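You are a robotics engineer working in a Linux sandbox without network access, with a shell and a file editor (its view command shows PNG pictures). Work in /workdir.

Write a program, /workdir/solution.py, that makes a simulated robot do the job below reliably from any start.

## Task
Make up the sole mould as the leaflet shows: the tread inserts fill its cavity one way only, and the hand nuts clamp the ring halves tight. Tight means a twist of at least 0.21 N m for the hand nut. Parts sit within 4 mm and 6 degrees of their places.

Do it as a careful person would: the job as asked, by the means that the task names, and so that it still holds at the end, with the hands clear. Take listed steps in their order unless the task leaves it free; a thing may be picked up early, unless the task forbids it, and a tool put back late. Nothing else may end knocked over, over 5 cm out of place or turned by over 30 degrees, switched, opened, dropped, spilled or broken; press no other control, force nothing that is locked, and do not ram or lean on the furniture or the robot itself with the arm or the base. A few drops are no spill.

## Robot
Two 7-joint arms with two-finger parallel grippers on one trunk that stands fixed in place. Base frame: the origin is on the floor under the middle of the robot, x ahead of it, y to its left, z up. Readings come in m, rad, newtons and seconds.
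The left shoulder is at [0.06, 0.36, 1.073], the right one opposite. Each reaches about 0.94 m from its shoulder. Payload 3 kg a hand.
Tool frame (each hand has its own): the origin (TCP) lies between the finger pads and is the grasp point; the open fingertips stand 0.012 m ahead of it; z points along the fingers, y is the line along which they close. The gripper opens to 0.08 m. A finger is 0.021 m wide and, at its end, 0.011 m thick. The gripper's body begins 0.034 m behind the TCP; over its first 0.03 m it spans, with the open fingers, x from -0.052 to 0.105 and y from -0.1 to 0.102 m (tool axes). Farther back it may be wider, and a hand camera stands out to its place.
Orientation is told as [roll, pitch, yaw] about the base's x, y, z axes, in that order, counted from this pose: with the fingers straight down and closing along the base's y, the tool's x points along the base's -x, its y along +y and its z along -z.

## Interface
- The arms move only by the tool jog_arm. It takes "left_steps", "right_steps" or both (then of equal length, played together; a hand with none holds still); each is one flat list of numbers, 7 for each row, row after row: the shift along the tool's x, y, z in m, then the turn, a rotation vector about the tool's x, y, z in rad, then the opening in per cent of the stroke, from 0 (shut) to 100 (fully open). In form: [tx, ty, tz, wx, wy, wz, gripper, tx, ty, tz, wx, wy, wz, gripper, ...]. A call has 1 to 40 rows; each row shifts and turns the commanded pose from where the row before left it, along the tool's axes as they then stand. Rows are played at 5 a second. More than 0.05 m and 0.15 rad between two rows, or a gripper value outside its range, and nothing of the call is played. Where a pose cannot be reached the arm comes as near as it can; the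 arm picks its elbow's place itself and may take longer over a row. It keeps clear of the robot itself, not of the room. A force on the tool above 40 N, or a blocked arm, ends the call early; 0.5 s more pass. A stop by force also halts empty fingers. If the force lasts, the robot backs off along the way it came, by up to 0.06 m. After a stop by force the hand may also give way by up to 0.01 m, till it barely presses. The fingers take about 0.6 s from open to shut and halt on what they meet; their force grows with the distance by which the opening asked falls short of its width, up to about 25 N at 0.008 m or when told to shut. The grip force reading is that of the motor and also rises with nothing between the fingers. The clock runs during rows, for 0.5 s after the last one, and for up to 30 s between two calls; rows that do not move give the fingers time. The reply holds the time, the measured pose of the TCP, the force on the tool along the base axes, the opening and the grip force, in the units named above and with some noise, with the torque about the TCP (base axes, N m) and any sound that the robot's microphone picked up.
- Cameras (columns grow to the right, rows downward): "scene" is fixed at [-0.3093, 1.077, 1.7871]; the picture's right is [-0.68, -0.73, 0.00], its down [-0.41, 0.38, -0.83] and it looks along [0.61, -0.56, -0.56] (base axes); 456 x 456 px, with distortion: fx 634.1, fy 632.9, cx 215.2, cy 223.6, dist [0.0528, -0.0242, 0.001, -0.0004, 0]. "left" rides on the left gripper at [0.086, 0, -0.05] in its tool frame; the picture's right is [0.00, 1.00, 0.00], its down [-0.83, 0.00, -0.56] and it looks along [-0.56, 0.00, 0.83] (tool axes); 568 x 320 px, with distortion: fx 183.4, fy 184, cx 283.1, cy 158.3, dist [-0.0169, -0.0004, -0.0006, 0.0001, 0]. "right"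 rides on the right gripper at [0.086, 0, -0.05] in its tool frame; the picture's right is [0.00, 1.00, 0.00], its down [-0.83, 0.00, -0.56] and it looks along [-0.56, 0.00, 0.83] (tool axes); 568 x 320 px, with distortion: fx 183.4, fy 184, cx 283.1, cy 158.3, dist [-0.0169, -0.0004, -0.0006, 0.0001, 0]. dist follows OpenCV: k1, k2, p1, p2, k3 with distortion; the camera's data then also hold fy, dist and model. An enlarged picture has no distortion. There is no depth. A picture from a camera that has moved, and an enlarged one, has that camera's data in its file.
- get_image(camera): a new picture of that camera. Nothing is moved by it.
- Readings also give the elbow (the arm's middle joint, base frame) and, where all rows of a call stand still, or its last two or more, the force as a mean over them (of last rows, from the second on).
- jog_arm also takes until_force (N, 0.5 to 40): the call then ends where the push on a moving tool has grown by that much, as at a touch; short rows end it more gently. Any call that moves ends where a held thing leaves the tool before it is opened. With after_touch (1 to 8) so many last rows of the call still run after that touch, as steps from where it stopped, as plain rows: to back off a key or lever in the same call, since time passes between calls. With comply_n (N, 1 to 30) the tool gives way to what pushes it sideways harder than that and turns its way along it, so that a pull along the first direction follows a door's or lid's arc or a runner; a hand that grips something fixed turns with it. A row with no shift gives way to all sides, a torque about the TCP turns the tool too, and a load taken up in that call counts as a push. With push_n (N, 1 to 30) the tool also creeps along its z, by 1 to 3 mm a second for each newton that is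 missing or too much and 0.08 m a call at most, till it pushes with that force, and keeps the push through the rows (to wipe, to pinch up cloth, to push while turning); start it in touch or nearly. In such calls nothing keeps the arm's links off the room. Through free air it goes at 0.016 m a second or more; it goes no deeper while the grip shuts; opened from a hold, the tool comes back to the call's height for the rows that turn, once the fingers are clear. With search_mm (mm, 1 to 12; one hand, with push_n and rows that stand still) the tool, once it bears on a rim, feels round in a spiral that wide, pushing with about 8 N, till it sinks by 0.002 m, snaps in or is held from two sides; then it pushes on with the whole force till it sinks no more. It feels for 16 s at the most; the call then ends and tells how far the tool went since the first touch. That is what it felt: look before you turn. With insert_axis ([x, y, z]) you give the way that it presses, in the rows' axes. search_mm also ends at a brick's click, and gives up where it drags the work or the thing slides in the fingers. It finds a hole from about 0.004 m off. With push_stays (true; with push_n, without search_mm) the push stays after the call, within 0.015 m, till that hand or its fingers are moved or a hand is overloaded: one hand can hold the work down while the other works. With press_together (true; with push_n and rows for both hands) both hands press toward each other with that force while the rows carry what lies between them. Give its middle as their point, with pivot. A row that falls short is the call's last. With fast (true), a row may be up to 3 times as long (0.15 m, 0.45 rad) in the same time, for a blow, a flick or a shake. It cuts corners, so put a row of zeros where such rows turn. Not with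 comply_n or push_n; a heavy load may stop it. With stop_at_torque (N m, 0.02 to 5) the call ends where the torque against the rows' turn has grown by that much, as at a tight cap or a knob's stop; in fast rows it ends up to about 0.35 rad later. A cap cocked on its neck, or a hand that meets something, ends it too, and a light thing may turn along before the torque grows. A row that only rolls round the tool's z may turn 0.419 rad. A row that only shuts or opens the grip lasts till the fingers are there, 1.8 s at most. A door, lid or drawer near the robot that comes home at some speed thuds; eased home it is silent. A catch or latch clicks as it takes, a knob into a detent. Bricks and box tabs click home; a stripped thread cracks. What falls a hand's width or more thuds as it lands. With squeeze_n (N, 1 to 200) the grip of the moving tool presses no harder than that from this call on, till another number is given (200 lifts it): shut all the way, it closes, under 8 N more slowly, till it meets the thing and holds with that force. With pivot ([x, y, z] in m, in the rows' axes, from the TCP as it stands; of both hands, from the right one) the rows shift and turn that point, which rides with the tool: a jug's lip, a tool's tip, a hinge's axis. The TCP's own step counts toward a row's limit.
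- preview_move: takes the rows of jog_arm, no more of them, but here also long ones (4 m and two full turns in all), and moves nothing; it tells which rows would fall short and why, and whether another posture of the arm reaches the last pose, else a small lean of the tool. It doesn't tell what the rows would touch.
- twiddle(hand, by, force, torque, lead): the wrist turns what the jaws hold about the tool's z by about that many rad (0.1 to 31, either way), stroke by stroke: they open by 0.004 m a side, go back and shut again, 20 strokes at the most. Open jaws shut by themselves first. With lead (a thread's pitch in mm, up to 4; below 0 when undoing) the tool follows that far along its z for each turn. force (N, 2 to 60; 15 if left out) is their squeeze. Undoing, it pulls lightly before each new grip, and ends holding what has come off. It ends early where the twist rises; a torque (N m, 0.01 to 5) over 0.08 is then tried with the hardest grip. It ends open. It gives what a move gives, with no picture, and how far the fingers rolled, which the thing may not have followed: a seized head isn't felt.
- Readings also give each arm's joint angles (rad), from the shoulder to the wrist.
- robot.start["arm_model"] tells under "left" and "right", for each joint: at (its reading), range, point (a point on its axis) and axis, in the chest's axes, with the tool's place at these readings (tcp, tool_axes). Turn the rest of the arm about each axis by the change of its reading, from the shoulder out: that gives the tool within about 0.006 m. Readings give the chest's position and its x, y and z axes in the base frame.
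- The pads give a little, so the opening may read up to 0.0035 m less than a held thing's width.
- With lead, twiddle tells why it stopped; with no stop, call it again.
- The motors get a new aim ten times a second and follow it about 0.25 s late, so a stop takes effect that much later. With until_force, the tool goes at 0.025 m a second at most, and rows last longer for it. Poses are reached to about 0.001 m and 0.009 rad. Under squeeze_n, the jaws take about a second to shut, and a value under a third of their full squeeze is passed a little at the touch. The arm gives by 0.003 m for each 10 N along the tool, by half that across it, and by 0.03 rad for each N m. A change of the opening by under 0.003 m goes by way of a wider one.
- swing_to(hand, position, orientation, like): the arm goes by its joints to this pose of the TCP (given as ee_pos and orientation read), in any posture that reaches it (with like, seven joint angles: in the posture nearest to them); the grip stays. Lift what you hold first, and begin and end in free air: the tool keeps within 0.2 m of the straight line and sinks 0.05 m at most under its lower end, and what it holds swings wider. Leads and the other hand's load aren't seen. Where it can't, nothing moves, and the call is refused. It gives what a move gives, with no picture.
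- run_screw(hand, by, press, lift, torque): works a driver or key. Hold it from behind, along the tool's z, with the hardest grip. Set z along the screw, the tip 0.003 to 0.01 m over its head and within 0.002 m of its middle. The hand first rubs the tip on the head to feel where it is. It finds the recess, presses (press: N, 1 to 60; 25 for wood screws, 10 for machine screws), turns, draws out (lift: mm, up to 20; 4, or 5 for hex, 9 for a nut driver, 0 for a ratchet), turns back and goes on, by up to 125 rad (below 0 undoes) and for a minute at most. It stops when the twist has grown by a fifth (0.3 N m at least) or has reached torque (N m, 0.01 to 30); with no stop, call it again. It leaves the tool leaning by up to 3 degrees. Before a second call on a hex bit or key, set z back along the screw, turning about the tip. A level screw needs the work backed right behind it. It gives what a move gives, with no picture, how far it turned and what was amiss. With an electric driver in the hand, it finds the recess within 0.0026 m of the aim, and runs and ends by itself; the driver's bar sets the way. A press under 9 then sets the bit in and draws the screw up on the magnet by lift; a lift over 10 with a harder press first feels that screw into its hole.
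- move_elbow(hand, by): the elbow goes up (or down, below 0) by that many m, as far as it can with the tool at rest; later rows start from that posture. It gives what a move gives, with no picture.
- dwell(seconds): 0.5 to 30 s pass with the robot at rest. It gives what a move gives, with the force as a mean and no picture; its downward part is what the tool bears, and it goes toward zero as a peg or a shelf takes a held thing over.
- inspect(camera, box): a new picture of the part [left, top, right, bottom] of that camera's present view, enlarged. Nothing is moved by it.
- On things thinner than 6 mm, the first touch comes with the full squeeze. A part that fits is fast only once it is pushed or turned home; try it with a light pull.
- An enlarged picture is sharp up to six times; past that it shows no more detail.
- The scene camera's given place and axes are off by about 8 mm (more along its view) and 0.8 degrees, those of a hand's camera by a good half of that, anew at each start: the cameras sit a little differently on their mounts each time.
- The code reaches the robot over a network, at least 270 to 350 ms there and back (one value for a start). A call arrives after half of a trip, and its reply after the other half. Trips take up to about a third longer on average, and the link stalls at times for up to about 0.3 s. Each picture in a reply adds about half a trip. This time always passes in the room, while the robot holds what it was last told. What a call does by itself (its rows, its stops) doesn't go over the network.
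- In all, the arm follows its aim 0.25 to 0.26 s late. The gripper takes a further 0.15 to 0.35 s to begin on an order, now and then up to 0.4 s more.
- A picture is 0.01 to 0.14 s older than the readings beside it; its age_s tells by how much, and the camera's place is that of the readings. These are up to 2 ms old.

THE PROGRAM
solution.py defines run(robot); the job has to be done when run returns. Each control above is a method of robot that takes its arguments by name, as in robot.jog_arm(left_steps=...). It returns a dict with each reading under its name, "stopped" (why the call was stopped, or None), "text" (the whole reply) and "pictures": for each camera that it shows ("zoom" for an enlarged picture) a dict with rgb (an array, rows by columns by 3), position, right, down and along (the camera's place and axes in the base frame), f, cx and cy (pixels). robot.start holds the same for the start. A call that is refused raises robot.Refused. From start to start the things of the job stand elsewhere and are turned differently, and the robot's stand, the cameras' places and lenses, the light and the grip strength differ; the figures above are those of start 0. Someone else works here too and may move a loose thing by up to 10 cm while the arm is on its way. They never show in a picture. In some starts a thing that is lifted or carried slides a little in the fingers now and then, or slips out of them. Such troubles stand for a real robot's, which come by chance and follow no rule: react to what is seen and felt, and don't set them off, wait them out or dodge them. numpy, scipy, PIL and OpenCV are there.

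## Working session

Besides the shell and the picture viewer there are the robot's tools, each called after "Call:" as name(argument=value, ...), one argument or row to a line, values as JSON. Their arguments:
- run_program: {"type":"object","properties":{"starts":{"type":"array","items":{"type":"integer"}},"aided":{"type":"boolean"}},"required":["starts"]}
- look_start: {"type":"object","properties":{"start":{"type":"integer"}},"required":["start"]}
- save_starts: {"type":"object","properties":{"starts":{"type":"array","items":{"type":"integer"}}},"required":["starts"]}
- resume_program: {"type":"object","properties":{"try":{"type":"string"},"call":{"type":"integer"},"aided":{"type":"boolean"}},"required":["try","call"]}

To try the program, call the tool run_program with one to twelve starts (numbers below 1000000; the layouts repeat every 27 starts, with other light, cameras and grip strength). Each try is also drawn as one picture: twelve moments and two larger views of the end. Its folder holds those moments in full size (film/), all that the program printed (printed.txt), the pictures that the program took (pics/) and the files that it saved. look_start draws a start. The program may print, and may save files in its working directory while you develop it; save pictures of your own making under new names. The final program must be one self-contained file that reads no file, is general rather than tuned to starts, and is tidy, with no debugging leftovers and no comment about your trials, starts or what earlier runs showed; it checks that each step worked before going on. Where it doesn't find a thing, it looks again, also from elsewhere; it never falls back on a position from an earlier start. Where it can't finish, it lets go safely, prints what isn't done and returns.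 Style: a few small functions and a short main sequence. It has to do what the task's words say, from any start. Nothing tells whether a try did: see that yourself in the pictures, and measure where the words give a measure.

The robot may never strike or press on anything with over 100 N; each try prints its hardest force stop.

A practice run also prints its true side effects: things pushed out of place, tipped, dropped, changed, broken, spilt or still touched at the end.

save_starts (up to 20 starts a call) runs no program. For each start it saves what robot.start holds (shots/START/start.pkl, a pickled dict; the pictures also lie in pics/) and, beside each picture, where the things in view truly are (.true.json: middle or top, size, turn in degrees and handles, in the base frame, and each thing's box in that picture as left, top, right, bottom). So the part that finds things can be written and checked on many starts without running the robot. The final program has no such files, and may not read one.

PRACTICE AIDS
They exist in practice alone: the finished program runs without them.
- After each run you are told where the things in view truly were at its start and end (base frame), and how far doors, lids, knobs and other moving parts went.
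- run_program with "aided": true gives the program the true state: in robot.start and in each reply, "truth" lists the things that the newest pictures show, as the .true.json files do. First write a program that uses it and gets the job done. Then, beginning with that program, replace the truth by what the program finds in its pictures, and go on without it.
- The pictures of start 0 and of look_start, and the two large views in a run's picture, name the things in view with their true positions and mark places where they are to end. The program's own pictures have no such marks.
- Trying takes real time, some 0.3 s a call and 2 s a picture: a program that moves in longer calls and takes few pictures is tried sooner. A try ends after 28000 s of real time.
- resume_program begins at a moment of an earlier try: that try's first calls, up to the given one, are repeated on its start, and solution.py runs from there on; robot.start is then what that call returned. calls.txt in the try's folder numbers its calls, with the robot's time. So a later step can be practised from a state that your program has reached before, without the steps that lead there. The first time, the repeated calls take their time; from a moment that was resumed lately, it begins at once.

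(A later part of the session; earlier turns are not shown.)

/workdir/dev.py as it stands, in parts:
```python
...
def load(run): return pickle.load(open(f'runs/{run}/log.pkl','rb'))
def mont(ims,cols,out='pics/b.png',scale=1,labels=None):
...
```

View /workdir/pics/b.png

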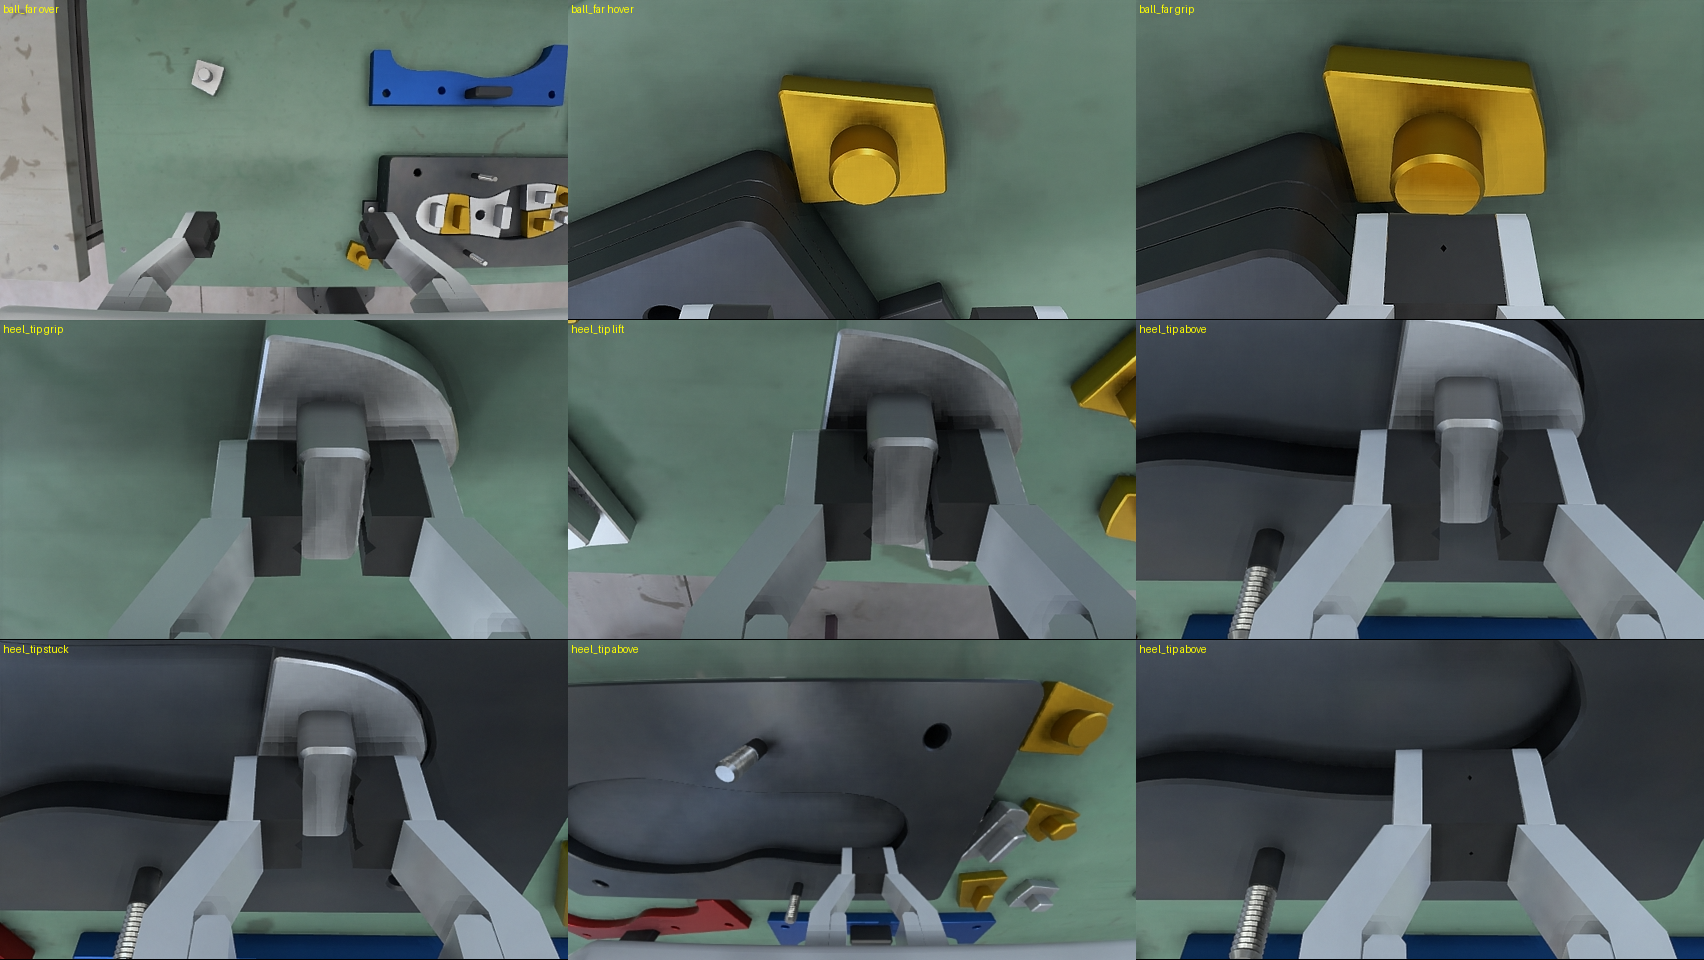

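```bash
cd /workdir && ls && cat proto_base.py && cat p4.py
```

```text
base.py
cal1.npy
dev.py
geo.py
layout.pkl
m1.py
m1b.py
m2.py
mg.npy
mont.py
old
p1.py
p2.py
p3.py
p4.py
p5.py
pics
proto_base.py
runlog.txt
runs
shapes.pkl
shots
solution.py
start0
truth.py
import numpy as np, cv2, pickle
from scipy.spatial.transform import Rotation as Rot
np.set_printoptions(precision=1,suppress=True,linewidth=200)
DOWN=np.diag([-1.,1.,-1.]); PI=np.pi
CAM=np.array([0.086,0,-0.05]); LOG=[]
def attitude(yaw,lean=0.,roll=0.): return Rot.from_euler('xyz',[roll,lean,yaw]).as_matrix()@DOWN
def Rz(a): return Rot.from_euler('z',a).as_matrix()
def wrap(a): return (a+PI)%(2*PI)-PI
UP=np.array([0,0,1.])
KEY={(0.044,0.059):'heel_tip',(0.044,0.06):'heel',(0.058,0.072):'waist',(0.014,0.014):'plug',(0.042,0.041):'ball_near',(0.035,0.043):'ball_far',(0.036,0.044):'tread_near',(0.044,0.04):'tread_far',(0.045,0.041):'toe_near',(0.04,0.033):'toe_far',(0.29,0.087):'blue',(0.29,0.076):'red'}
TR={}
def note(r):
    for t in r.get('truth',[]):
        k=KEY.get(tuple(t['size'][:2]))
        if k: TR[k]=t
    TR['nuts']=[t for t in r.get('truth',[]) if t['name']=='hand nut']
    TR['pillars']=[t for t in r.get('truth',[]) if t['name']=='guide pillar']
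class Arm:
    def __init__(s,robot,side):
        s.robot,s.side=robot,side; s.sign=1 if side=='left' else -1; s.yaw=0.; s.opening=0.08
        s.shoulder=np.array([0.06,0.36*s.sign,1.073]); s.read(robot.start)
        s.yaw=s.legal(s.pos,s.yaw,0) if s.legal(s.pos,s.yaw,0) is not None else s.yaw
        if s.width<0.075: s.opening=0 if robot.start[s.side+'_finger_force']>5 else s.width
    def read(s,r):
        s.r=r; s.pos=np.array(r[s.side+'_ee_pos']); o=r[s.side+'_orientation']; s.R=attitude(o[2],o[1],o[0]); s.lean=o[1]; s.yaw+=wrap(o[2]-s.yaw)
        s.force=np.array(r[s.side+'_contact_force']); s.torque=np.array(r[s.side+'_ft_torque']); s.width=r[s.side+'_gripper_width']
        for l in r['text'].split('\n'):
            if not l.startswith(('left_','right_','time_s','chest')) and l.strip() and 'joints allow' not in l and 'as much as was asked' not in l: print('   !!',l[:300])
        return r
    def show(s,tag,ref=None):
        print(' ',tag,'t=%.1f'%s.r['time_s'],(s.pos-(0 if ref is None else ref))*1e3,'F',s.force,'w %.1f'%(s.width*1e3),s.r[s.side+'_finger_force'])
    def legal(s,p,yaw,margin=0.1):
        az=np.arctan2(p[1]-s.shoulder[1],p[0]-s.shoulder[0]); mid=az-0.785*s.sign; d=wrap(yaw-mid)
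        return mid+d if abs(d)<2.86-margin else None
    def stretch(s,p,yaw,lean):
        z=attitude(yaw,lean)[:,2]; d=p-0.207*z-s.shoulder; a=d@z
        return np.hypot(a,np.linalg.norm(d-a*z)-0.088)
    def jog(s,rows,**k):
        for i in range(0,len(rows),40):
            r=s.read(s.robot.jog_arm(**{s.side+'_steps':[float(v) for row in rows[i:i+40] for v in (*row,s.opening/0.0008)]},**k))
            if r['stopped']: break
        return r
    def go(s,p,yaw=None,lean=None,exact=False,**k):
        yaw=s.yaw if yaw is None else yaw; lean=s.lean if lean is None else lean
        for _ in range(3):
            d=np.array(p)-s.pos; n=int(max(1,np.ceil(np.linalg.norm(d)/0.04),np.ceil(np.hypot(yaw-s.yaw,lean-s.lean)/0.13)))
            rows=[]; R=s.R
            for i in range(1,n+1):
                Q=attitude(s.yaw+(yaw-s.yaw)*i/n,s.lean+(lean-s.lean)*i/n)
                rows.append([*(R.T@d/n),*Rot.from_matrix(R.T@Q).as_rotvec()]); R=Q
            s.yaw=yaw; r=s.jog(rows+[[0]*6]*exact,**k)
            if not exact or (np.linalg.norm(p-s.pos)<0.001 and Rot.from_matrix(s.R.T@R).magnitude()<0.006): break
        return r
    def line_up(s,p,yaw,lean):
        s.go(p+UP*0.012,yaw,lean); s.go(p+UP*0.012,yaw,lean)
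        for i in range(3):
            e=[]
            for k in (2,1,0): s.shift(-UP*0.004); e.append(s.pos-p-UP*0.004*k)
            miss=np.mean(e,0)
            if np.linalg.norm(miss[:2])<0.0006 or i==2: break
            s.go(s.pos+UP*0.012-miss,yaw,lean)
        return miss
    def shift(s,d,step=0.04,**k):
        d=np.array(d,float); n=int(max(1,np.ceil(np.linalg.norm(d)/step)))
        return s.jog([[*(s.R.T@d/n),0,0,0]]*n,**k)
    def grip(s,w,**k):
        s.opening=w; return s.jog([[0]*6],**k)
    def shot(s,tag,P=None,half=0.04):
        if P is None: r=s.robot.get_image(camera=s.side); pic=r['pictures'][s.side]
        else:
            q=np.array([s.R[:,1],s.R@[-0.827,0,-0.562],s.R@[-0.562,0,0.827]])@(np.array(P)-s.pos-s.R@CAM)
            u,v=283.1+183.4*q[0]/q[2],158.3+183.4*q[1]/q[2]; h=min(159,half*183.4/q[2])
            u=np.clip(u,h*1.775,568-h*1.775); v=np.clip(v,h,320-h)
            r=s.robot.inspect(camera=s.side,box=[int(u-h*1.775),int(v-h),int(u+h*1.775),int(v+h)]); pic=r['pictures']['zoom']
        note(r)
        LOG.append(dict(tag=tag,side=s.side,pic=pic,pos=s.pos.copy(),R=s.R.copy(),width=s.width,truth=r.get('truth')))
        return pic
def dump(): pickle.dump(LOG,open('log.pkl','wb'))
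MO=np.array([0.69,0,0.768]); MY=-PI/2
def mould(X,Y,Z=0): return MO+Rz(MY)@np.array([X,Y,Z])*1e-3
INS=dict(heel_tip=((-96.6,1.35),(-99,1.4),11,2,[0,-PI]),heel=((-62.6,-2.75),(-62.7,.3),11,2,[0,-PI]),waist=((-2.6,-1.2),(-17.5,-1.4),11,2,[0,-PI]),
 toe_far=((97.4,21.9),(101.2,23.6),15,6,[0,-PI]),toe_near=((95,-4.8),(99.7,-9.2),15,6,[0,-PI]),
 tread_far=((62.3,25),(63.1,23.8),15,4,[-PI/2]),tread_near=((62.5,-14.1),(63.5,-14.4),15,4,[-PI/2]),
 ball_far=((26.1,20.3),(25.6,20.4),16,24,[-PI/2]),ball_near=((26.65,-19.2),(25.4,-18),16,24,[-PI/2]))
def knob(name):
    t=TR[name]; k,c=INS[name][:2]; yaw=np.radians(t['yaw'])
    return np.array([*t['centre'][:2],0.748])+Rz(yaw)@np.r_[np.subtract(k,c),0]*1e-3,yaw
def tr(name): t=TR[name]; return t['centre'],t['yaw'],t['tilt']
def pick(A,name,k,yaw,lean,w):
    tip=0.012*np.cos(lean)+0.008*np.sin(lean)
    p=k+[0,0,tip]; A.opening=0.034
    A.go(p+UP*0.055,yaw,lean); A.go(p+UP*0.055,yaw,lean); A.shot(name+' hover',k,0.04)
    if np.linalg.norm(knob(name)[0]-k)>0.003: print('  moved'); return None
    A.line_up(p+UP*0.006,yaw,lean)
    A.shift(-UP*0.01,0.001,until_force=2); z=A.pos[2]
    A.shift(UP*0.001); A.grip(0); A.show('grip',p); A.shot(name+' grip',k,0.03); z=(z+0.001+A.pos[2])/2
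    if A.width<0.005: A.grip(0.034); A.shift(UP*0.05); return None
    A.shift(UP*0.05); A.shot(name+' lift',A.pos-UP*0.012,0.03); print('   lift',tr(name),A.width)
    return z-0.740
def sink(A,tgt,down,name,lean=0,push=14):
    A.shift(-UP*down,0.001,until_force=5); A.show('down',tgt)
    axis={} if not lean else dict(insert_axis=[float(v) for v in A.R.T@-UP])
    for kw in (dict(push_n=push,comply_n=1),dict(push_n=push,search_mm=3)):
        if A.pos[2]-tgt[2]<0.0025: return True
        A.shot(name+' stuck',A.pos-UP*0.012,0.035)
        try: A.jog([[0]*6]*12,**kw,**axis)
        except A.robot.Refused as e: print(e)
        A.show(str(kw),tgt)
    return A.pos[2]-tgt[2]<0.0025
SNUG=dict(heel_tip=(-1,0),heel=(-1,0),waist=(-1,0),toe_far=(0.5,1),toe_near=(1,-0.5),tread_far=(0.7,1),tread_near=(1,-0.5),ball_far=(0,1),ball_near=(0,0))
def inserts(L):
    for name,(K,C,w,n,yaws) in INS.items():
        print(name)
        for attempt in range(6):
            L.go([L.pos[0],L.pos[1],max(L.pos[2],0.86)]); L.opening=0.08; L.go([0.74,0.31,0.93],-PI,0.5); L.shot(name+' over')
            k,yaw=knob(name)
            if TR[name]['tilt']>5 or abs(TR[name]['centre'][2]-0.75)>0.003: print('  LOST',tr(name)); break
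            opts=[(y,L.legal(k,y+yaw-MY)) for y in yaws]; opts=[o for o in opts if o[1] is not None and L.stretch(k+UP*0.012,o[1],0)<0.714]
            if opts:
                yp,y=opts[0]; h=pick(L,name,k,y,0,w)
                if h is None: continue
                tgt=mould(*K,-8)+UP*h
                L.go(tgt+UP*0.045,yp,0); L.line_up(tgt+UP*0.013,yp,0); L.shot(name+' above'); L.shot(name+' above',L.pos-UP*0.012,0.03); print('   above',tr(name),L.width)
                if L.width<0.005: print('  DROPPED'); continue
                if not sink(L,tgt,0.017,name):
                    print('  FAILED',tr(name)); L.shift(UP*0.045); L.go([0.72,0.30,0.82]); L.go([0.72,0.30,0.745+h]); L.shift(-UP*0.012,0.001,until_force=3); L.grip(0.03); L.shift(UP*0.06); continue
                d=Rz(MY)@np.r_[SNUG[name],0]
                if d.any():
                    L.shift(UP*0.0007); L.shift(d/np.linalg.norm(d)*0.004,0.001,until_force=2.5); L.show('snug',tgt)
                L.grip(w*1e-3+0.005); L.shift(UP*0.06); L.shot(name+' after',tgt,0.04); print('   END',tr(name),mould(*C)*1e3); break
            az=np.arctan2(k[1]-0.36,k[0]-0.06)
            y=min([az-PI+wrap(yaw-MY+2*PI*i/n-az+PI) for i in range(n)],key=lambda y:abs(y-az+PI-0.1))
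            y=np.clip(y,az-PI-0.3,az-PI+0.4)
            lean=next((l for l in np.arange(0,0.7,0.1) if L.stretch(k+UP*0.012,y,l)<0.712),0.7)
            print(' stage',y,lean); h=pick(L,name,k,y,lean,w)
            if h is None: continue
            y2=L.legal([0.72,0.3],y+np.clip(wrap(MY-yaw),-1,1)) or y
            L.go([0.72,0.30,0.82],y2,lean); L.go([0.72,0.30,0.745+h]); L.shift(-UP*0.012,0.001,until_force=3); L.grip(0.03); L.shift(UP*0.06)
    L.opening=0.08; L.go(L.pos+UP*0.05); L.go([0.69,0,0.92],-PI,0.5); L.shot('filled'); L.shot('filled',mould(0,0),0.08)
    for n in INS: print(n,tr(n),mould(*INS[n][1])*1e3)
    L.go([0.55,0.45,1.0],-PI/2,0)
def peg(R,name,top,yaw,lean,d,seat,yp):
    p=top-UP*(0.005 if name=='pillar' else -0.001); R.opening=d+0.016; R.go(p+UP*0.06,yaw,lean); R.go(p+UP*0.06,yaw,lean); R.shot(name+' hover',top,0.04)
    R.line_up(p+UP*0.016,yaw,lean); R.shift(-UP*0.016,0.004,until_force=4); R.grip(0); R.show('grip',p); R.shot(name+' grip',top,0.03)
    R.shift(UP*0.02,0.005); R.shift(UP*0.05); R.shot(name+' lift',R.pos-UP*0.012,0.03); R.show('lift',p)
    return R
def pegs(R):
    R.go([0.67,-0.3,0.93],PI,0.5); R.shot('tray'); R.shot('tray',[0.67,-0.315,0.76],0.06); pil=TR['pillars']; print('plug',tr('plug'))
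    top=np.array(TR['plug']['centre'])+UP*0.011; y=PI/2+np.radians(TR['plug']['yaw']+90)
    peg(R,'plug',top,y,0,0.014,0,0)
    w=TR['waist']; hole=np.r_[w['centre'][:2],0.760]+Rz(np.radians(w['yaw']))@[-0.0107,0.0001,0]
    tgt=hole+UP*0.023; R.go(tgt+UP*0.06,PI/2,0); R.line_up(tgt+UP*0.012,PI/2,0); R.shot('plug above'); R.shot('plug above',R.pos-UP*0.012,0.03); print(tr('plug'),R.width)
    print(sink(R,tgt,0.017,'plug')); R.grip(0.022); R.shift(UP*0.06); R.shot('plug after',tgt,0.04); print('END',tr('plug'))
    for t,(X,Y) in zip(sorted(pil,key=lambda t:-t['centre'][1]),((-125,60),(-125,-60),(125,60),(125,-60))):
        print('pillar',X,Y); lean=0.35 if (X,Y)==(-125,60) else 0; y=PI; yp=PI+0.6 if lean else PI
        R.go(R.pos+UP*0.02); peg(R,'pillar',np.array(t['centre'])+UP*0.019,y,lean,0.01,0,0)
        tgt=mould(X,Y,-14)+UP*0.033; R.go(tgt+UP*0.07,yp,lean); R.line_up(tgt+UP*0.019,yp,lean); R.shot('pillar above'); R.shot('pillar above',R.pos-UP*0.02,0.03); print([(t['centre'],t['tilt']) for t in TR['pillars']],R.width)
        print(sink(R,tgt,0.028,'pillar',lean)); R.grip(0.02); R.shift(UP*0.06); R.shot('pillar after',tgt,0.04); print('END',[(t['centre'],t['tilt']) for t in TR['pillars']])
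    R.go(R.pos+UP*0.05); R.go([0.6,-0.35,0.95],PI,0.5)
def ring(A,name,Y,C):
    print(name); s=A.sign
    for attempt in range(3):
        A.opening=0.08; A.go([0.8,0.1 if s>0 else -0.25,0.93],-s*PI,0.55); A.shot(name+' over'); t=TR[name]; yaw=np.radians(t['yaw']); print(tr(name))
        k=np.r_[t['centre'][:2],0.762]+Rz(yaw)@[0.015,(Y-C)*1e-3,0]; y=A.legal(k,PI+yaw-MY,0)
        lean=next((l for l in np.arange(0.3,0.6,0.1) if A.stretch(k+UP*0.006,y,l)<0.714),0.6); print(' yaw',y,'lean',lean,A.stretch(k,y,lean))
        p=k+UP*0.006; A.go(p+UP*0.07,y,lean); A.go(p+UP*0.07,y,lean); A.shot(name+' hover')
        if TR[name]['centre']==t['centre']: break
    A.opening=0.066; A.line_up(p+UP*0.02,y,lean); A.shift(-UP*0.02,0.004,until_force=4); A.grip(0); A.show('grip',p); A_z=A.pos[2]; A.shot(name+' grip')
    A.shift(UP*0.075,0.02); A.show('lift',p); A.shot(name+' lift'); print(tr(name),A.torque)
    tgt=mould(15,Y,2)+UP*(A_z-0.740); yp=-s*PI; A.go(tgt+UP*0.055,yp,lean); A.line_up(tgt+UP*0.033,yp,lean); A.show('above',tgt); A.shot(name+' above'); print(tr(name),A.r[A.side+'_orientation'])
    print(sink(A,tgt,0.038,name,lean)); A.shot(name+' in'); A.grip(0.062); A.shift(UP*0.07); A.shot(name+' after'); print('END',tr(name)); A.go([0.6,0.4*s,0.95])
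def nuts(R):
    for Y in (56,-56):
        R.opening=0.08; R.go([R.pos[0],R.pos[1],0.9]); R.go([0.67,-0.3,0.93],PI,0.5); R.shot('tray'); pic=R.shot('tray',[0.66,-0.315,0.76],0.06)
        m=(pic['rgb'].max(2)<70).astype(np.uint8); m=cv2.morphologyEx(m,cv2.MORPH_CLOSE,np.ones((15,15))); m=cv2.morphologyEx(m,cv2.MORPH_OPEN,np.ones((25,25))); n,_,st,ce=cv2.connectedComponentsWithStats(m); c=[]
        for u,v in ce[1:]:
            d=np.array(pic['along'])+np.array(pic['right'])*(u-pic['cx'])/pic['f']+np.array(pic['down'])*(v-pic['cy'])/pic['f']; c.append(pic['position']+d*(0.77-pic['position'][2])/d[2])
        c=[q for q in c if q[1]<-0.22]; print(c); top=c[0]+UP*0.006; p=top+UP*0.001
        for y in (PI/2,PI,PI/2,PI):
            R.opening=0.055; R.go(p+UP*0.03,y,0); R.go(p+UP*0.03,y,0); R.shift(-UP*0.03,0.004,until_force=3); R.grip(0); R.grip(0.05); R.shift(UP*0.03)
        y=PI/2
        R.opening=0.046; R.go(p+UP*0.06,y,0); R.go(p+UP*0.06,y,0); R.shot('nut hover',top,0.04); R.line_up(p+UP*0.016,y,0); R.shift(-UP*0.016,0.004,until_force=4); R.grip(0); R.show('grip',p); R.shot('nut grip',top,0.03)
        R.shift(UP*0.08); R.shot('nut lift',R.pos-UP*0.012,0.03)
        tgt=mould(-45,Y,30)+UP*0.021; R.go(tgt+UP*0.03,y,0); R.line_up(tgt+UP*0.004,y,0); R.shot('nut above',R.pos-UP*0.015,0.03)
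        R.shift(-UP*0.015,0.001,until_force=3); R.show('down',tgt); R.jog([[0]*6]*8,push_n=6,comply_n=1); R.show('push',tgt); R.shot('nut on',R.pos-UP*0.015,0.03); print(TR['nuts'])
        for i in range(5):
            r=R.read(R.robot.twiddle(hand='right',by=31,lead=1.25,torque=0.3)); R.show('twiddle',tgt); print(r['right_orientation'],R.torque,r['stopped']); R.shot('nut tw',R.pos-UP*0.015,0.03); print(TR['nuts'])
            if r['stopped']: break
        R.opening=R.width; R.shift(UP*0.08); R.yaw=R.legal(R.pos,R.yaw,0) or R.yaw
def run(robot):
    L,R=Arm(robot,'left'),Arm(robot,'right'); note(robot.start)
    try:
        R.go([0.5,-0.4,1.05]); inserts(L); pegs(R); ring(L,'blue',-61,-32); ring(R,'red',61,37.5); nuts(R)
    finally: dump()
```

```bash
cd /workdir && cat geo.py dev.py truth.py && cat old/ba.py && ls shots/0 shots/0/* && cat shots/0/pics/*scene.true.json 2>/dev/null | head -80
```

```text
import numpy as np,cv2
from scipy.spatial.transform import Rotation as Rot
from scipy.optimize import least_squares
from scipy.ndimage import map_coordinates
from dev import *
np.set_printoptions(precision=4,suppress=True,linewidth=170)
class V:
    def __init__(s,l):
        p=l['pic']; s.side=l['side']; s.tag=l['tag']; s.rgb=p['rgb']; s.p0=np.array(p['position'],float)
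        R=np.array([p['right'],p['down'],p['along']],float).T; u,_,v=np.linalg.svd(R); s.R0=u@v
        s.f=np.array([p['f'],p.get('fy',p['f'])]); s.c=np.array([p['cx'],p['cy']]); s.dist=np.array(p.get('dist',[0]*5),float)
        s.cal=np.zeros(6); s.l=l
    def pose(s,cal=None):
        cal=s.cal if cal is None else cal
        return s.p0+s.R0@cal[:3], s.R0@Rot.from_rotvec(cal[3:6]).as_matrix()
    def proj(s,P,cal=None):
        p,R=s.pose(cal); q=(np.asarray(P)-p)@R; x=q[...,0]/q[...,2]; y=q[...,1]/q[...,2]
        k1,k2,p1,p2,k3=s.dist; r2=x*x+y*y; g=1+k1*r2+k2*r2*r2
        return np.stack([x*g+2*p1*x*y+p2*(r2+2*x*x),y*g+p1*(r2+2*y*y)+2*p2*x*y],-1)*s.f+s.c
    def back(s,uv,z):
        p,R=s.pose(); K=np.array([[s.f[0],0,s.c[0]],[0,s.f[1],s.c[1]],[0,0,1]])
        n=cv2.undistortPoints(np.array(uv,float).reshape(-1,1,2),K,s.dist)[:,0]
        d=np.c_[n,np.ones(len(n))]@R.T; return p+d*((z-p[2])/d[:,2])[:,None]
    def rect(s,o,yaw,z,size,res):
        xs=np.arange(-size[0]/2,size[0]/2,res); ys=np.arange(size[1]/2,-size[1]/2,-res)
        X,Y=np.meshgrid(xs,ys); c,n=np.cos(yaw),np.sin(yaw)
        P=np.stack([o[0]+c*X-n*Y,o[1]+n*X+c*Y,X*0+z],-1); uv=s.proj(P).astype(np.float32)
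        return cv2.remap(s.rgb,uv[...,0],uv[...,1],cv2.INTER_CUBIC)
def hits(v,P,T,reach,pol=0,img=None,cal=None):
    """P pts, T tangents (ccw seen from above -> outward normal); pol>0: brighter outward"""
    N=np.c_[T[:,1],-T[:,0],T[:,0]*0]
    u=v.proj(P,cal); t=v.proj(P+T*1e-4,cal)-u; o=v.proj(P+N*1e-4,cal)-u
    n=np.c_[t[:,1],-t[:,0]]; n/=np.linalg.norm(n,axis=1)[:,None]; n*=np.sign((n*o).sum(1))[:,None]
    s=np.arange(-reach,reach+.01,.25); q=u[:,None]+n[:,None]*s[None,:,None]
    h,w=v.rgb.shape[:2]; ok=((q>2).all(2)&(q[...,0]<w-3)&(q[...,1]<h-3)).all(1)
    img=cv2.GaussianBlur(v.rgb.astype(np.float32),(0,0),0.7) if img is None else img
    pr=cv2.remap(img,q[...,0].astype(np.float32),q[...,1].astype(np.float32),cv2.INTER_CUBIC)
    if pr.ndim==2: pr=pr[...,None]
    g=pr[:,4:]-pr[:,:-4]; g=np.linalg.norm(g,axis=2) if pol==0 else pol*g.sum(2)/np.sqrt(g.shape[2])
    k=g.argmax(1); ok&=(k>0)&(k<g.shape[1]-1); k=np.clip(k,1,g.shape[1]-2); i=np.arange(len(k))
    a,b,c=g[i,k-1],g[i,k],g[i,k+1]; d=s[k+2]+0.25*0.5*(a-c)/np.minimum(a-2*b+c,-1e-6)
    return u+n*d[:,None],n,np.where(ok,b,0)
def circle(c,r,z,n=24):
    a=np.arange(n)*2*np.pi/n; return np.c_[c[0]+r*np.cos(a),c[1]+r*np.sin(a),a*0+z],np.c_[-np.sin(a),np.cos(a),a*0]
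def views():
    return [V(l) for l in load('006_start1')+load('007_start1')]
import pickle,numpy as np,cv2
from PIL import Image,ImageDraw
def load(run): return pickle.load(open(f'runs/{run}/log.pkl','rb'))
def mont(ims,cols,out='pics/b.png',scale=1,labels=None):
    ims=[Image.fromarray(np.ascontiguousarray(i)).convert('RGB') for i in ims]
    if scale!=1: ims=[i.resize((int(i.width*scale),int(i.height*scale)),Image.LANCZOS) for i in ims]
    w=max(i.width for i in ims);h=max(i.height for i in ims)
    M=Image.new('RGB',(w*cols,h*((len(ims)+cols-1)//cols)))
    for k,i in enumerate(ims):
        if labels is not None: ImageDraw.Draw(i).text((3,3),str(labels[k]),fill=(255,255,0))
        M.paste(i,(k%cols*w,k//cols*h))
    M.save(out)
import json,glob,pickle,numpy as np
KEY={(0.044,0.059):'heel_tip',(0.044,0.06):'heel',(0.058,0.072):'waist',(0.014,0.014):'plug',(0.042,0.041):'ball_near',(0.035,0.043):'ball_far',(0.036,0.044):'tread_near',(0.044,0.04):'tread_far',(0.045,0.041):'toe_near',(0.04,0.033):'toe_far',(0.29,0.087):'blue',(0.29,0.076):'red'}
def truth(i):
    th={}
    for c in ['scene','left','right']:
        for t in json.load(open(f'shots/{i}/pics/000_{c}.true.json'))['things']:
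            k=KEY.get(tuple(t['size'][:2]),t['name']+str(t['centre'][1]))
            th[k]=t
    return th
if __name__=='__main__':
    T=[truth(i) for i in range(20)]
    print(sorted({k for t in T for k in t}))
    for k in KEY.values():
        print(k,' '.join('(%d %d %d)'%(t[k]['centre'][0]*1000,t[k]['centre'][1]*1000,t[k]['yaw']) if k in t else '-' for t in T))
from geo import *
A=views(); W=[v for v in A if v.tag in('mouldz','mould','ins','blue','red','tray')]
def rim(x):
    c,yaw,a,b,z=x[12:14],x[14],x[15],x[16],x[17]
    s=np.linspace(-1,1,61); t=np.linspace(-1,1,31); one=lambda s:np.ones_like(s)
    P=np.r_[np.c_[s*0.15,-b*one(s)],np.c_[a*one(t),t*0.07],np.c_[s*0.15,b*one(s)],np.c_[-a*one(t),t*0.07]]
    T=np.r_[np.tile([1,0],(61,1)),np.tile([0,1],(31,1)),np.tile([-1,0],(61,1)),np.tile([0,-1],(31,1))]
    keep=abs(P[:,1])>0.016
    R=np.array([[np.cos(yaw),-np.sin(yaw)],[np.sin(yaw),np.cos(yaw)]])
    return np.c_[P@R.T+c,z*np.ones(len(P))][keep],np.c_[T@R.T,np.zeros(len(P))][keep]
x=np.r_[np.zeros(12),0.685,0,-np.pi/2,0.165,0.081,0.77,0,0]
for v in W:
    f=v.rgb.astype(np.float32); v.g=cv2.GaussianBlur(f[...,1]-0.5*f[...,0]-0.5*f[...,2],(0,0),0.7); v.y=cv2.GaussianBlur(f[...,1],(0,0),0.5)
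cal=lambda v,x:x[:6] if v.side=='left' else x[6:12]
for mm,im in((7,'g'),(3,'g'),(1.5,'y'),(1,'y')):
    obs=[]; P,T=rim(x)
    for v in W:
        c=v.pose(cal(v,x))[0]; N=np.c_[T[:,1],-T[:,0],T[:,2]]
        front=((P-c)@v.R0[:,2])>0.05
        reach=max(1.5,mm*1e-3*v.f[0]/0.25)
        u,n,w=hits(v,P,T,reach,1,getattr(v,im),cal(v,x)); out=map_coordinates(v.g,(u+n*2.5).T[::-1],order=1)
        ok=(w>3)&(((P-c)*N).sum(1)>0.005)&front&(out>12)&(map_coordinates(v.g,(u-n*2.5).T[::-1],order=1)<6)
        if ok.sum()>8: obs.append((v,u[ok],n[ok],np.where(ok)[0]))
    def res(x,sep=False):
        P,T=rim(x); out=[((v.proj(P[i],cal(v,x))+(x[18:20] if v.tag!='mouldz' else 0)-u)*n).sum(1) for v,u,n,i in obs]
        return out if sep else np.concatenate(out)
    s=least_squares(res,x,loss='soft_l1',f_scale=0.2,x_scale=np.r_[np.ones(18)*1e-3,1,1]); x=s.x
    print(x[:6]*1e3,x[6:12]*1e3,x[12:14]*1e3,np.degrees(x[14]),x[15:18]*1e3,x[18:],np.std(s.fun),np.median(abs(s.fun)))
for (v,u,n,i),r in zip(obs,res(x,True)):
    print(v.side[0],v.tag,len(r),r.mean().round(2),r.std().round(2),end=' | ')
np.save('cal1.npy',x[:12])
print()
def run(mask,name):
    def res(y,sep=False):
        x=y[:20]; e=np.zeros(16); e[mask]=y[20:]
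        P,T=rim(x); out=[]
        for v,u,n,i in obs:
            c=cal(v,x).copy(); l=v.side=='left'
            q=v.proj(P[i]+(0 if l else e[6:9]),c); z=v.tag=='mouldz'
            q=v.c+(q-v.c)*(1+e[0 if l else 1]+(e[4] if z else 0))+(x[18:20] if not z else e[2:4])
            out.append(((q-u)*n).sum(1)+(e[5] if z else e[9]))
        return out if sep else np.concatenate(out)
    s=least_squares(res,np.r_[x,np.zeros(len(mask))],loss='soft_l1',f_scale=0.2,x_scale='jac'); y=s.x
    print(name,y[:6]*1e3,y[6:12]*1e3,y[12:14]*1e3,np.degrees(y[14]),y[15:18]*1e3,y[18:],np.std(s.fun),np.median(abs(s.fun)))
    return res(y,True)
run([0,1],'f'); run([2,3],'c'); run([5,9],'bias'); run([6,7,8],'arm'); r=run(list(range(10)),'all')
for (v,u,n,i),r in zip(obs,r):
    print(v.side[0],v.tag,len(r),r.mean().round(2),r.std().round(2),end=' | ')
print([ (v.f,v.c) for v in W[:3]])
shots/0/start.pkl

shots/0:
pics
start.pkl

shots/0/pics:
000_left.json
000_left.png
000_left.true.json
000_right.json
000_right.png
000_right.true.json
000_scene.json
000_scene.png
000_scene.true.json
{"time_s": 0.0, "things": [{"name": "heel tip insert", "centre": [0.723, 0.326, 0.75], "size": [0.044, 0.059, 0.021], "yaw": 70.0, "tilt": 0, "foot_top_z": [0.74, 0.761], "box": [142, 278, 160, 295]}, {"name": "heel insert", "centre": [0.836, 0.246, 0.75], "size": [0.044, 0.06, 0.021], "yaw": -92.0, "tilt": 0, "foot_top_z": [0.74, 0.761], "box": [138, 246, 161, 262]}, {"name": "waist insert", "centre": [0.63, 0.423, 0.75], "size": [0.058, 0.072, 0.021], "yaw": -62.0, "tilt": 0, "foot_top_z": [0.74, 0.761], "box": [129, 309, 161, 331]}, {"name": "size plug", "centre": [0.638, -0.312, 0.767], "size": [0.014, 0.014, 0.022], "yaw": -89.0, "tilt": 0, "foot_top_z": [0.756, 0.778], "box": [330, 197, 335, 206]}, {"name":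 "ball insert", "centre": [0.883, 0.42, 0.75], "size": [0.042, 0.041, 0.021], "yaw": -22.0, "tilt": 0, "foot_top_z": [0.74, 0.761], "box": [76, 266, 94, 279]}, {"name": "ball insert", "centre": [0.616, 0.189, 0.75], "size": [0.035, 0.043, 0.021], "yaw": -26.0, "tilt": 0, "foot_top_z": [0.74, 0.761], "box": [209, 275, 228, 287]}, {"name": "tread insert", "centre": [0.731, 0.419, 0.75], "size": [0.036, 0.044, 0.021], "yaw": -89.0, "tilt": 0, "foot_top_z": [0.74, 0.761], "box": [110, 292, 128, 308]}, {"name": "tread insert", "centre": [0.88, 0.341, 0.75], "size": [0.044, 0.04, 0.021], "yaw": 128.0, "tilt": 0, "foot_top_z": [0.74, 0.761], "box": [103, 254, 120, 268]}, {"name": "toe insert", "centre": [0.637, 0.267, 0.75], "size": [0.045, 0.041, 0.021], "yaw": -120.0, "tilt": 0, "foot_top_z": [0.74, 0.761], "box": [182, 284, 197, 299]}, {"name": "toe insert", "centre": [0.761, 0.198, 0.75], "size": [0.04, 0.033, 0.021], "yaw": -126.0, "tilt": 0, "foot_top_z": [0.74, 0.761], "box": [172, 253, 187, 264]}, {"name": "guide pillar", "centre": [0.698, -0.249, 0.763], "size": [0.01, 0.01, 0.038], "yaw": -90.0, "tilt": 0, "foot_top_z": [0.744, 0.782], "box": [302, 197, 306, 206]}, {"name": "guide pillar", "centre": [0.698, -0.293, 0.763], "size": [0.01, 0.01, 0.038], "yaw": -90.0, "tilt": 0, "foot_top_z": [0.744, 0.782], "box": [312, 192, 315, 201]}, {"name": "guide pillar", "centre": [0.698, -0.337, 0.763], "size": [0.01, 0.01, 0.038], "yaw": -90.0, "tilt": 0, "foot_top_z": [0.744, 0.782], "box": [320, 186, 324, 196]}, {"name": "guide pillar", "centre": [0.698, -0.381, 0.763], "size": [0.01, 0.01, 0.038], "yaw": -90.0, "tilt": 0, "foot_top_z": [0.744, 0.782], "box": [329, 182, 333, 191]}, {"name": "ring half", "centre": [0.889, 0.039, 0.755], "size": [0.29, 0.087, 0.03], "yaw": -89.0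, "tilt": 0, "foot_top_z": [0.74, 0.77], "box": [148, 219, 191, 245]}, {"name": "ring half", "centre": [0.824, -0.286, 0.755], "size": [0.29, 0.076, 0.03], "yaw": -93.0, "tilt": 0, "foot_top_z": [0.74, 0.77], "box": [253, 170, 318, 208]}]}
```

View /workdir/start0/pics/000_scene.png

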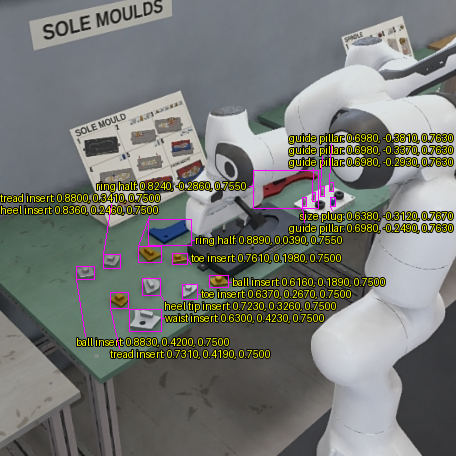

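```bash
cd /workdir && python3 -c "
from dev import *
for r in ['014_start1','017_start0','017_start2','017_start3','017_start4','016_start1']:
    L=load(r); print(r,len(L))
L=load('017_start4'); print([(i,l['tag']) for i,l in enumerate(L)])
print({k:(v if k!='rgb' else v.shape) for k,v in L[0]['pic'].items()})
print({k:(v if k!='rgb' else v.shape) for k,v in L[1]['pic'].items()})
ims=[];lab=[]
for r in ['014_start1','017_start0','017_start2','017_start3','017_start4']:
    L=load(r); ims.append(L[0]['pic']['rgb']); lab.append(r)
ims.append([l for l in L if l['tag']=='filled'][0]['pic']['rgb']); lab.append('filled')
mont(ims,2,scale=1.6,labels=lab)
"
```

```text
014_start1 126
017_start0 158
017_start2 145
017_start3 156
017_start4 140
016_start1 17
[(0, 'heel_tip over'), (1, 'heel_tip hover'), (2, 'heel_tip grip'), (3, 'heel_tip lift'), (4, 'heel_tip above'), (5, 'heel_tip above'), (6, 'heel_tip stuck'), (7, 'heel_tip after'), (8, 'heel over'), (9, 'heel hover'), (10, 'heel grip'), (11, 'heel lift'), (12, 'heel above'), (13, 'heel above'), (14, 'heel stuck'), (15, 'heel after'), (16, 'waist over'), (17, 'waist hover'), (18, 'waist grip'), (19, 'waist lift'), (20, 'waist above'), (21, 'waist above'), (22, 'waist after'), (23, 'toe_far over'), (24, 'toe_far hover'), (25, 'toe_far grip'), (26, 'toe_far lift'), (27, 'toe_far above'), (28, 'toe_far above'), (29, 'toe_far after'), (30, 'toe_near over'), (31, 'toe_near hover'), (32, 'toe_near grip'), (33, 'toe_near lift'), (34, 'toe_near above'), (35, 'toe_near above'), (36, 'toe_near after'), (37, 'tread_far over'), (38, 'tread_far hover'), (39, 'tread_far grip'), (40, 'tread_far lift'), (41, 'tread_far above'), (42, 'tread_far above'), (43, 'tread_far stuck'), (44, 'tread_far after'), (45, 'tread_near over'), (46, 'tread_near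 hover'), (47, 'tread_near grip'), (48, 'tread_near lift'), (49, 'tread_near above'), (50, 'tread_near above'), (51, 'tread_near stuck'), (52, 'tread_near stuck'), (53, 'tread_near after'), (54, 'ball_far over'), (55, 'ball_far hover'), (56, 'ball_far grip'), (57, 'ball_far lift'), (58, 'ball_far above'), (59, 'ball_far above'), (60, 'ball_far after'), (61, 'ball_near over'), (62, 'ball_near hover'), (63, 'ball_near grip'), (64, 'ball_near lift'), (65, 'ball_near over'), (66, 'ball_near hover'), (67, 'ball_near grip'), (68, 'ball_near lift'), (69, 'ball_near above'), (70, 'ball_near above'), (71, 'ball_near after'), (72, 'filled'), (73, 'filled'), (74, 'tray'), (75, 'tray'), (76, 'plug hover'), (77, 'plug grip'), (78, 'plug lift'), (79, 'plug above'), (80, 'plug above'), (81, 'plug after'), (82, 'pillar hover'), (83, 'pillar grip'), (84, 'pillar lift'), (85, 'pillar above'), (86, 'pillar above'), (87, 'pillar after'), (88, 'pillar hover'), (89, 'pillar grip'), (90, 'pillar lift'), (91, 'pillar above'), (92, 'pillar above'), (93, 'pillar after'), (94, 'pillar hover'), (95, 'pillar grip'), (96, 'pillar lift'), (97, 'pillar above'), (98, 'pillar above'), (99, 'pillar after'), (100, 'pillar hover'), (101, 'pillar grip'), (102, 'pillar lift'), (103, 'pillar above'), (104, 'pillar above'), (105, 'pillar after'), (106, 'blue over'), (107, 'blue hover'), (108, 'blue grip'), (109, 'blue lift'), (110, 'blue above'), (111, 'blue in'), (112, 'blue after'), (113, 'red over'), (114, 'red hover'), (115, 'red grip'), (116, 'red lift'), (117, 'red above'), (118, 'red in'), (119, 'red after'), (120, 'tray'), (121, 'tray'), (122, 'nut hover'), (123, 'nut grip'), (124, 'nut lift'), (125, 'nut above'), (126, 'nut on'), (127, 'nut tw'), (128, 'nut tw'), (129, 'nut tw'), (130, 'tray'), (131, 'tray'),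 (132, 'nut hover'), (133, 'nut grip'), (134, 'nut lift'), (135, 'nut above'), (136, 'nut on'), (137, 'nut tw'), (138, 'nut tw'), (139, 'nut tw')]
{'position': array([0.7902, 0.3088, 1.0161]), 'right': array([-8.e-04, -1.e+00,  8.e-04]), 'down': array([-9.956e-01,  9.000e-04,  9.430e-02]), 'along': array([-9.430e-02, -7.000e-04, -9.956e-01]), 'f': 183.4, 'cx': 283.1, 'cy': 158.3, 'fy': 184.0, 'dist': array([-0.0169, -0.0004, -0.0006,  0.0001,  0.    ]), 'model': 'radial', 'age_s': 0.045, 'rgb': (320, 568, 3)}
{'position': array([0.8046, 0.3307, 0.8658]), 'right': array([-0.0032, -1.    ,  0.0026]), 'down': array([-0.829 ,  0.0041,  0.5593]), 'along': array([-5.593e-01, -4.000e-04, -8.290e-01]), 'f': 577.8, 'cx': 289.2, 'cy': 133.4, 'age_s': 0.044, 'rgb': (319, 568, 3)}
```

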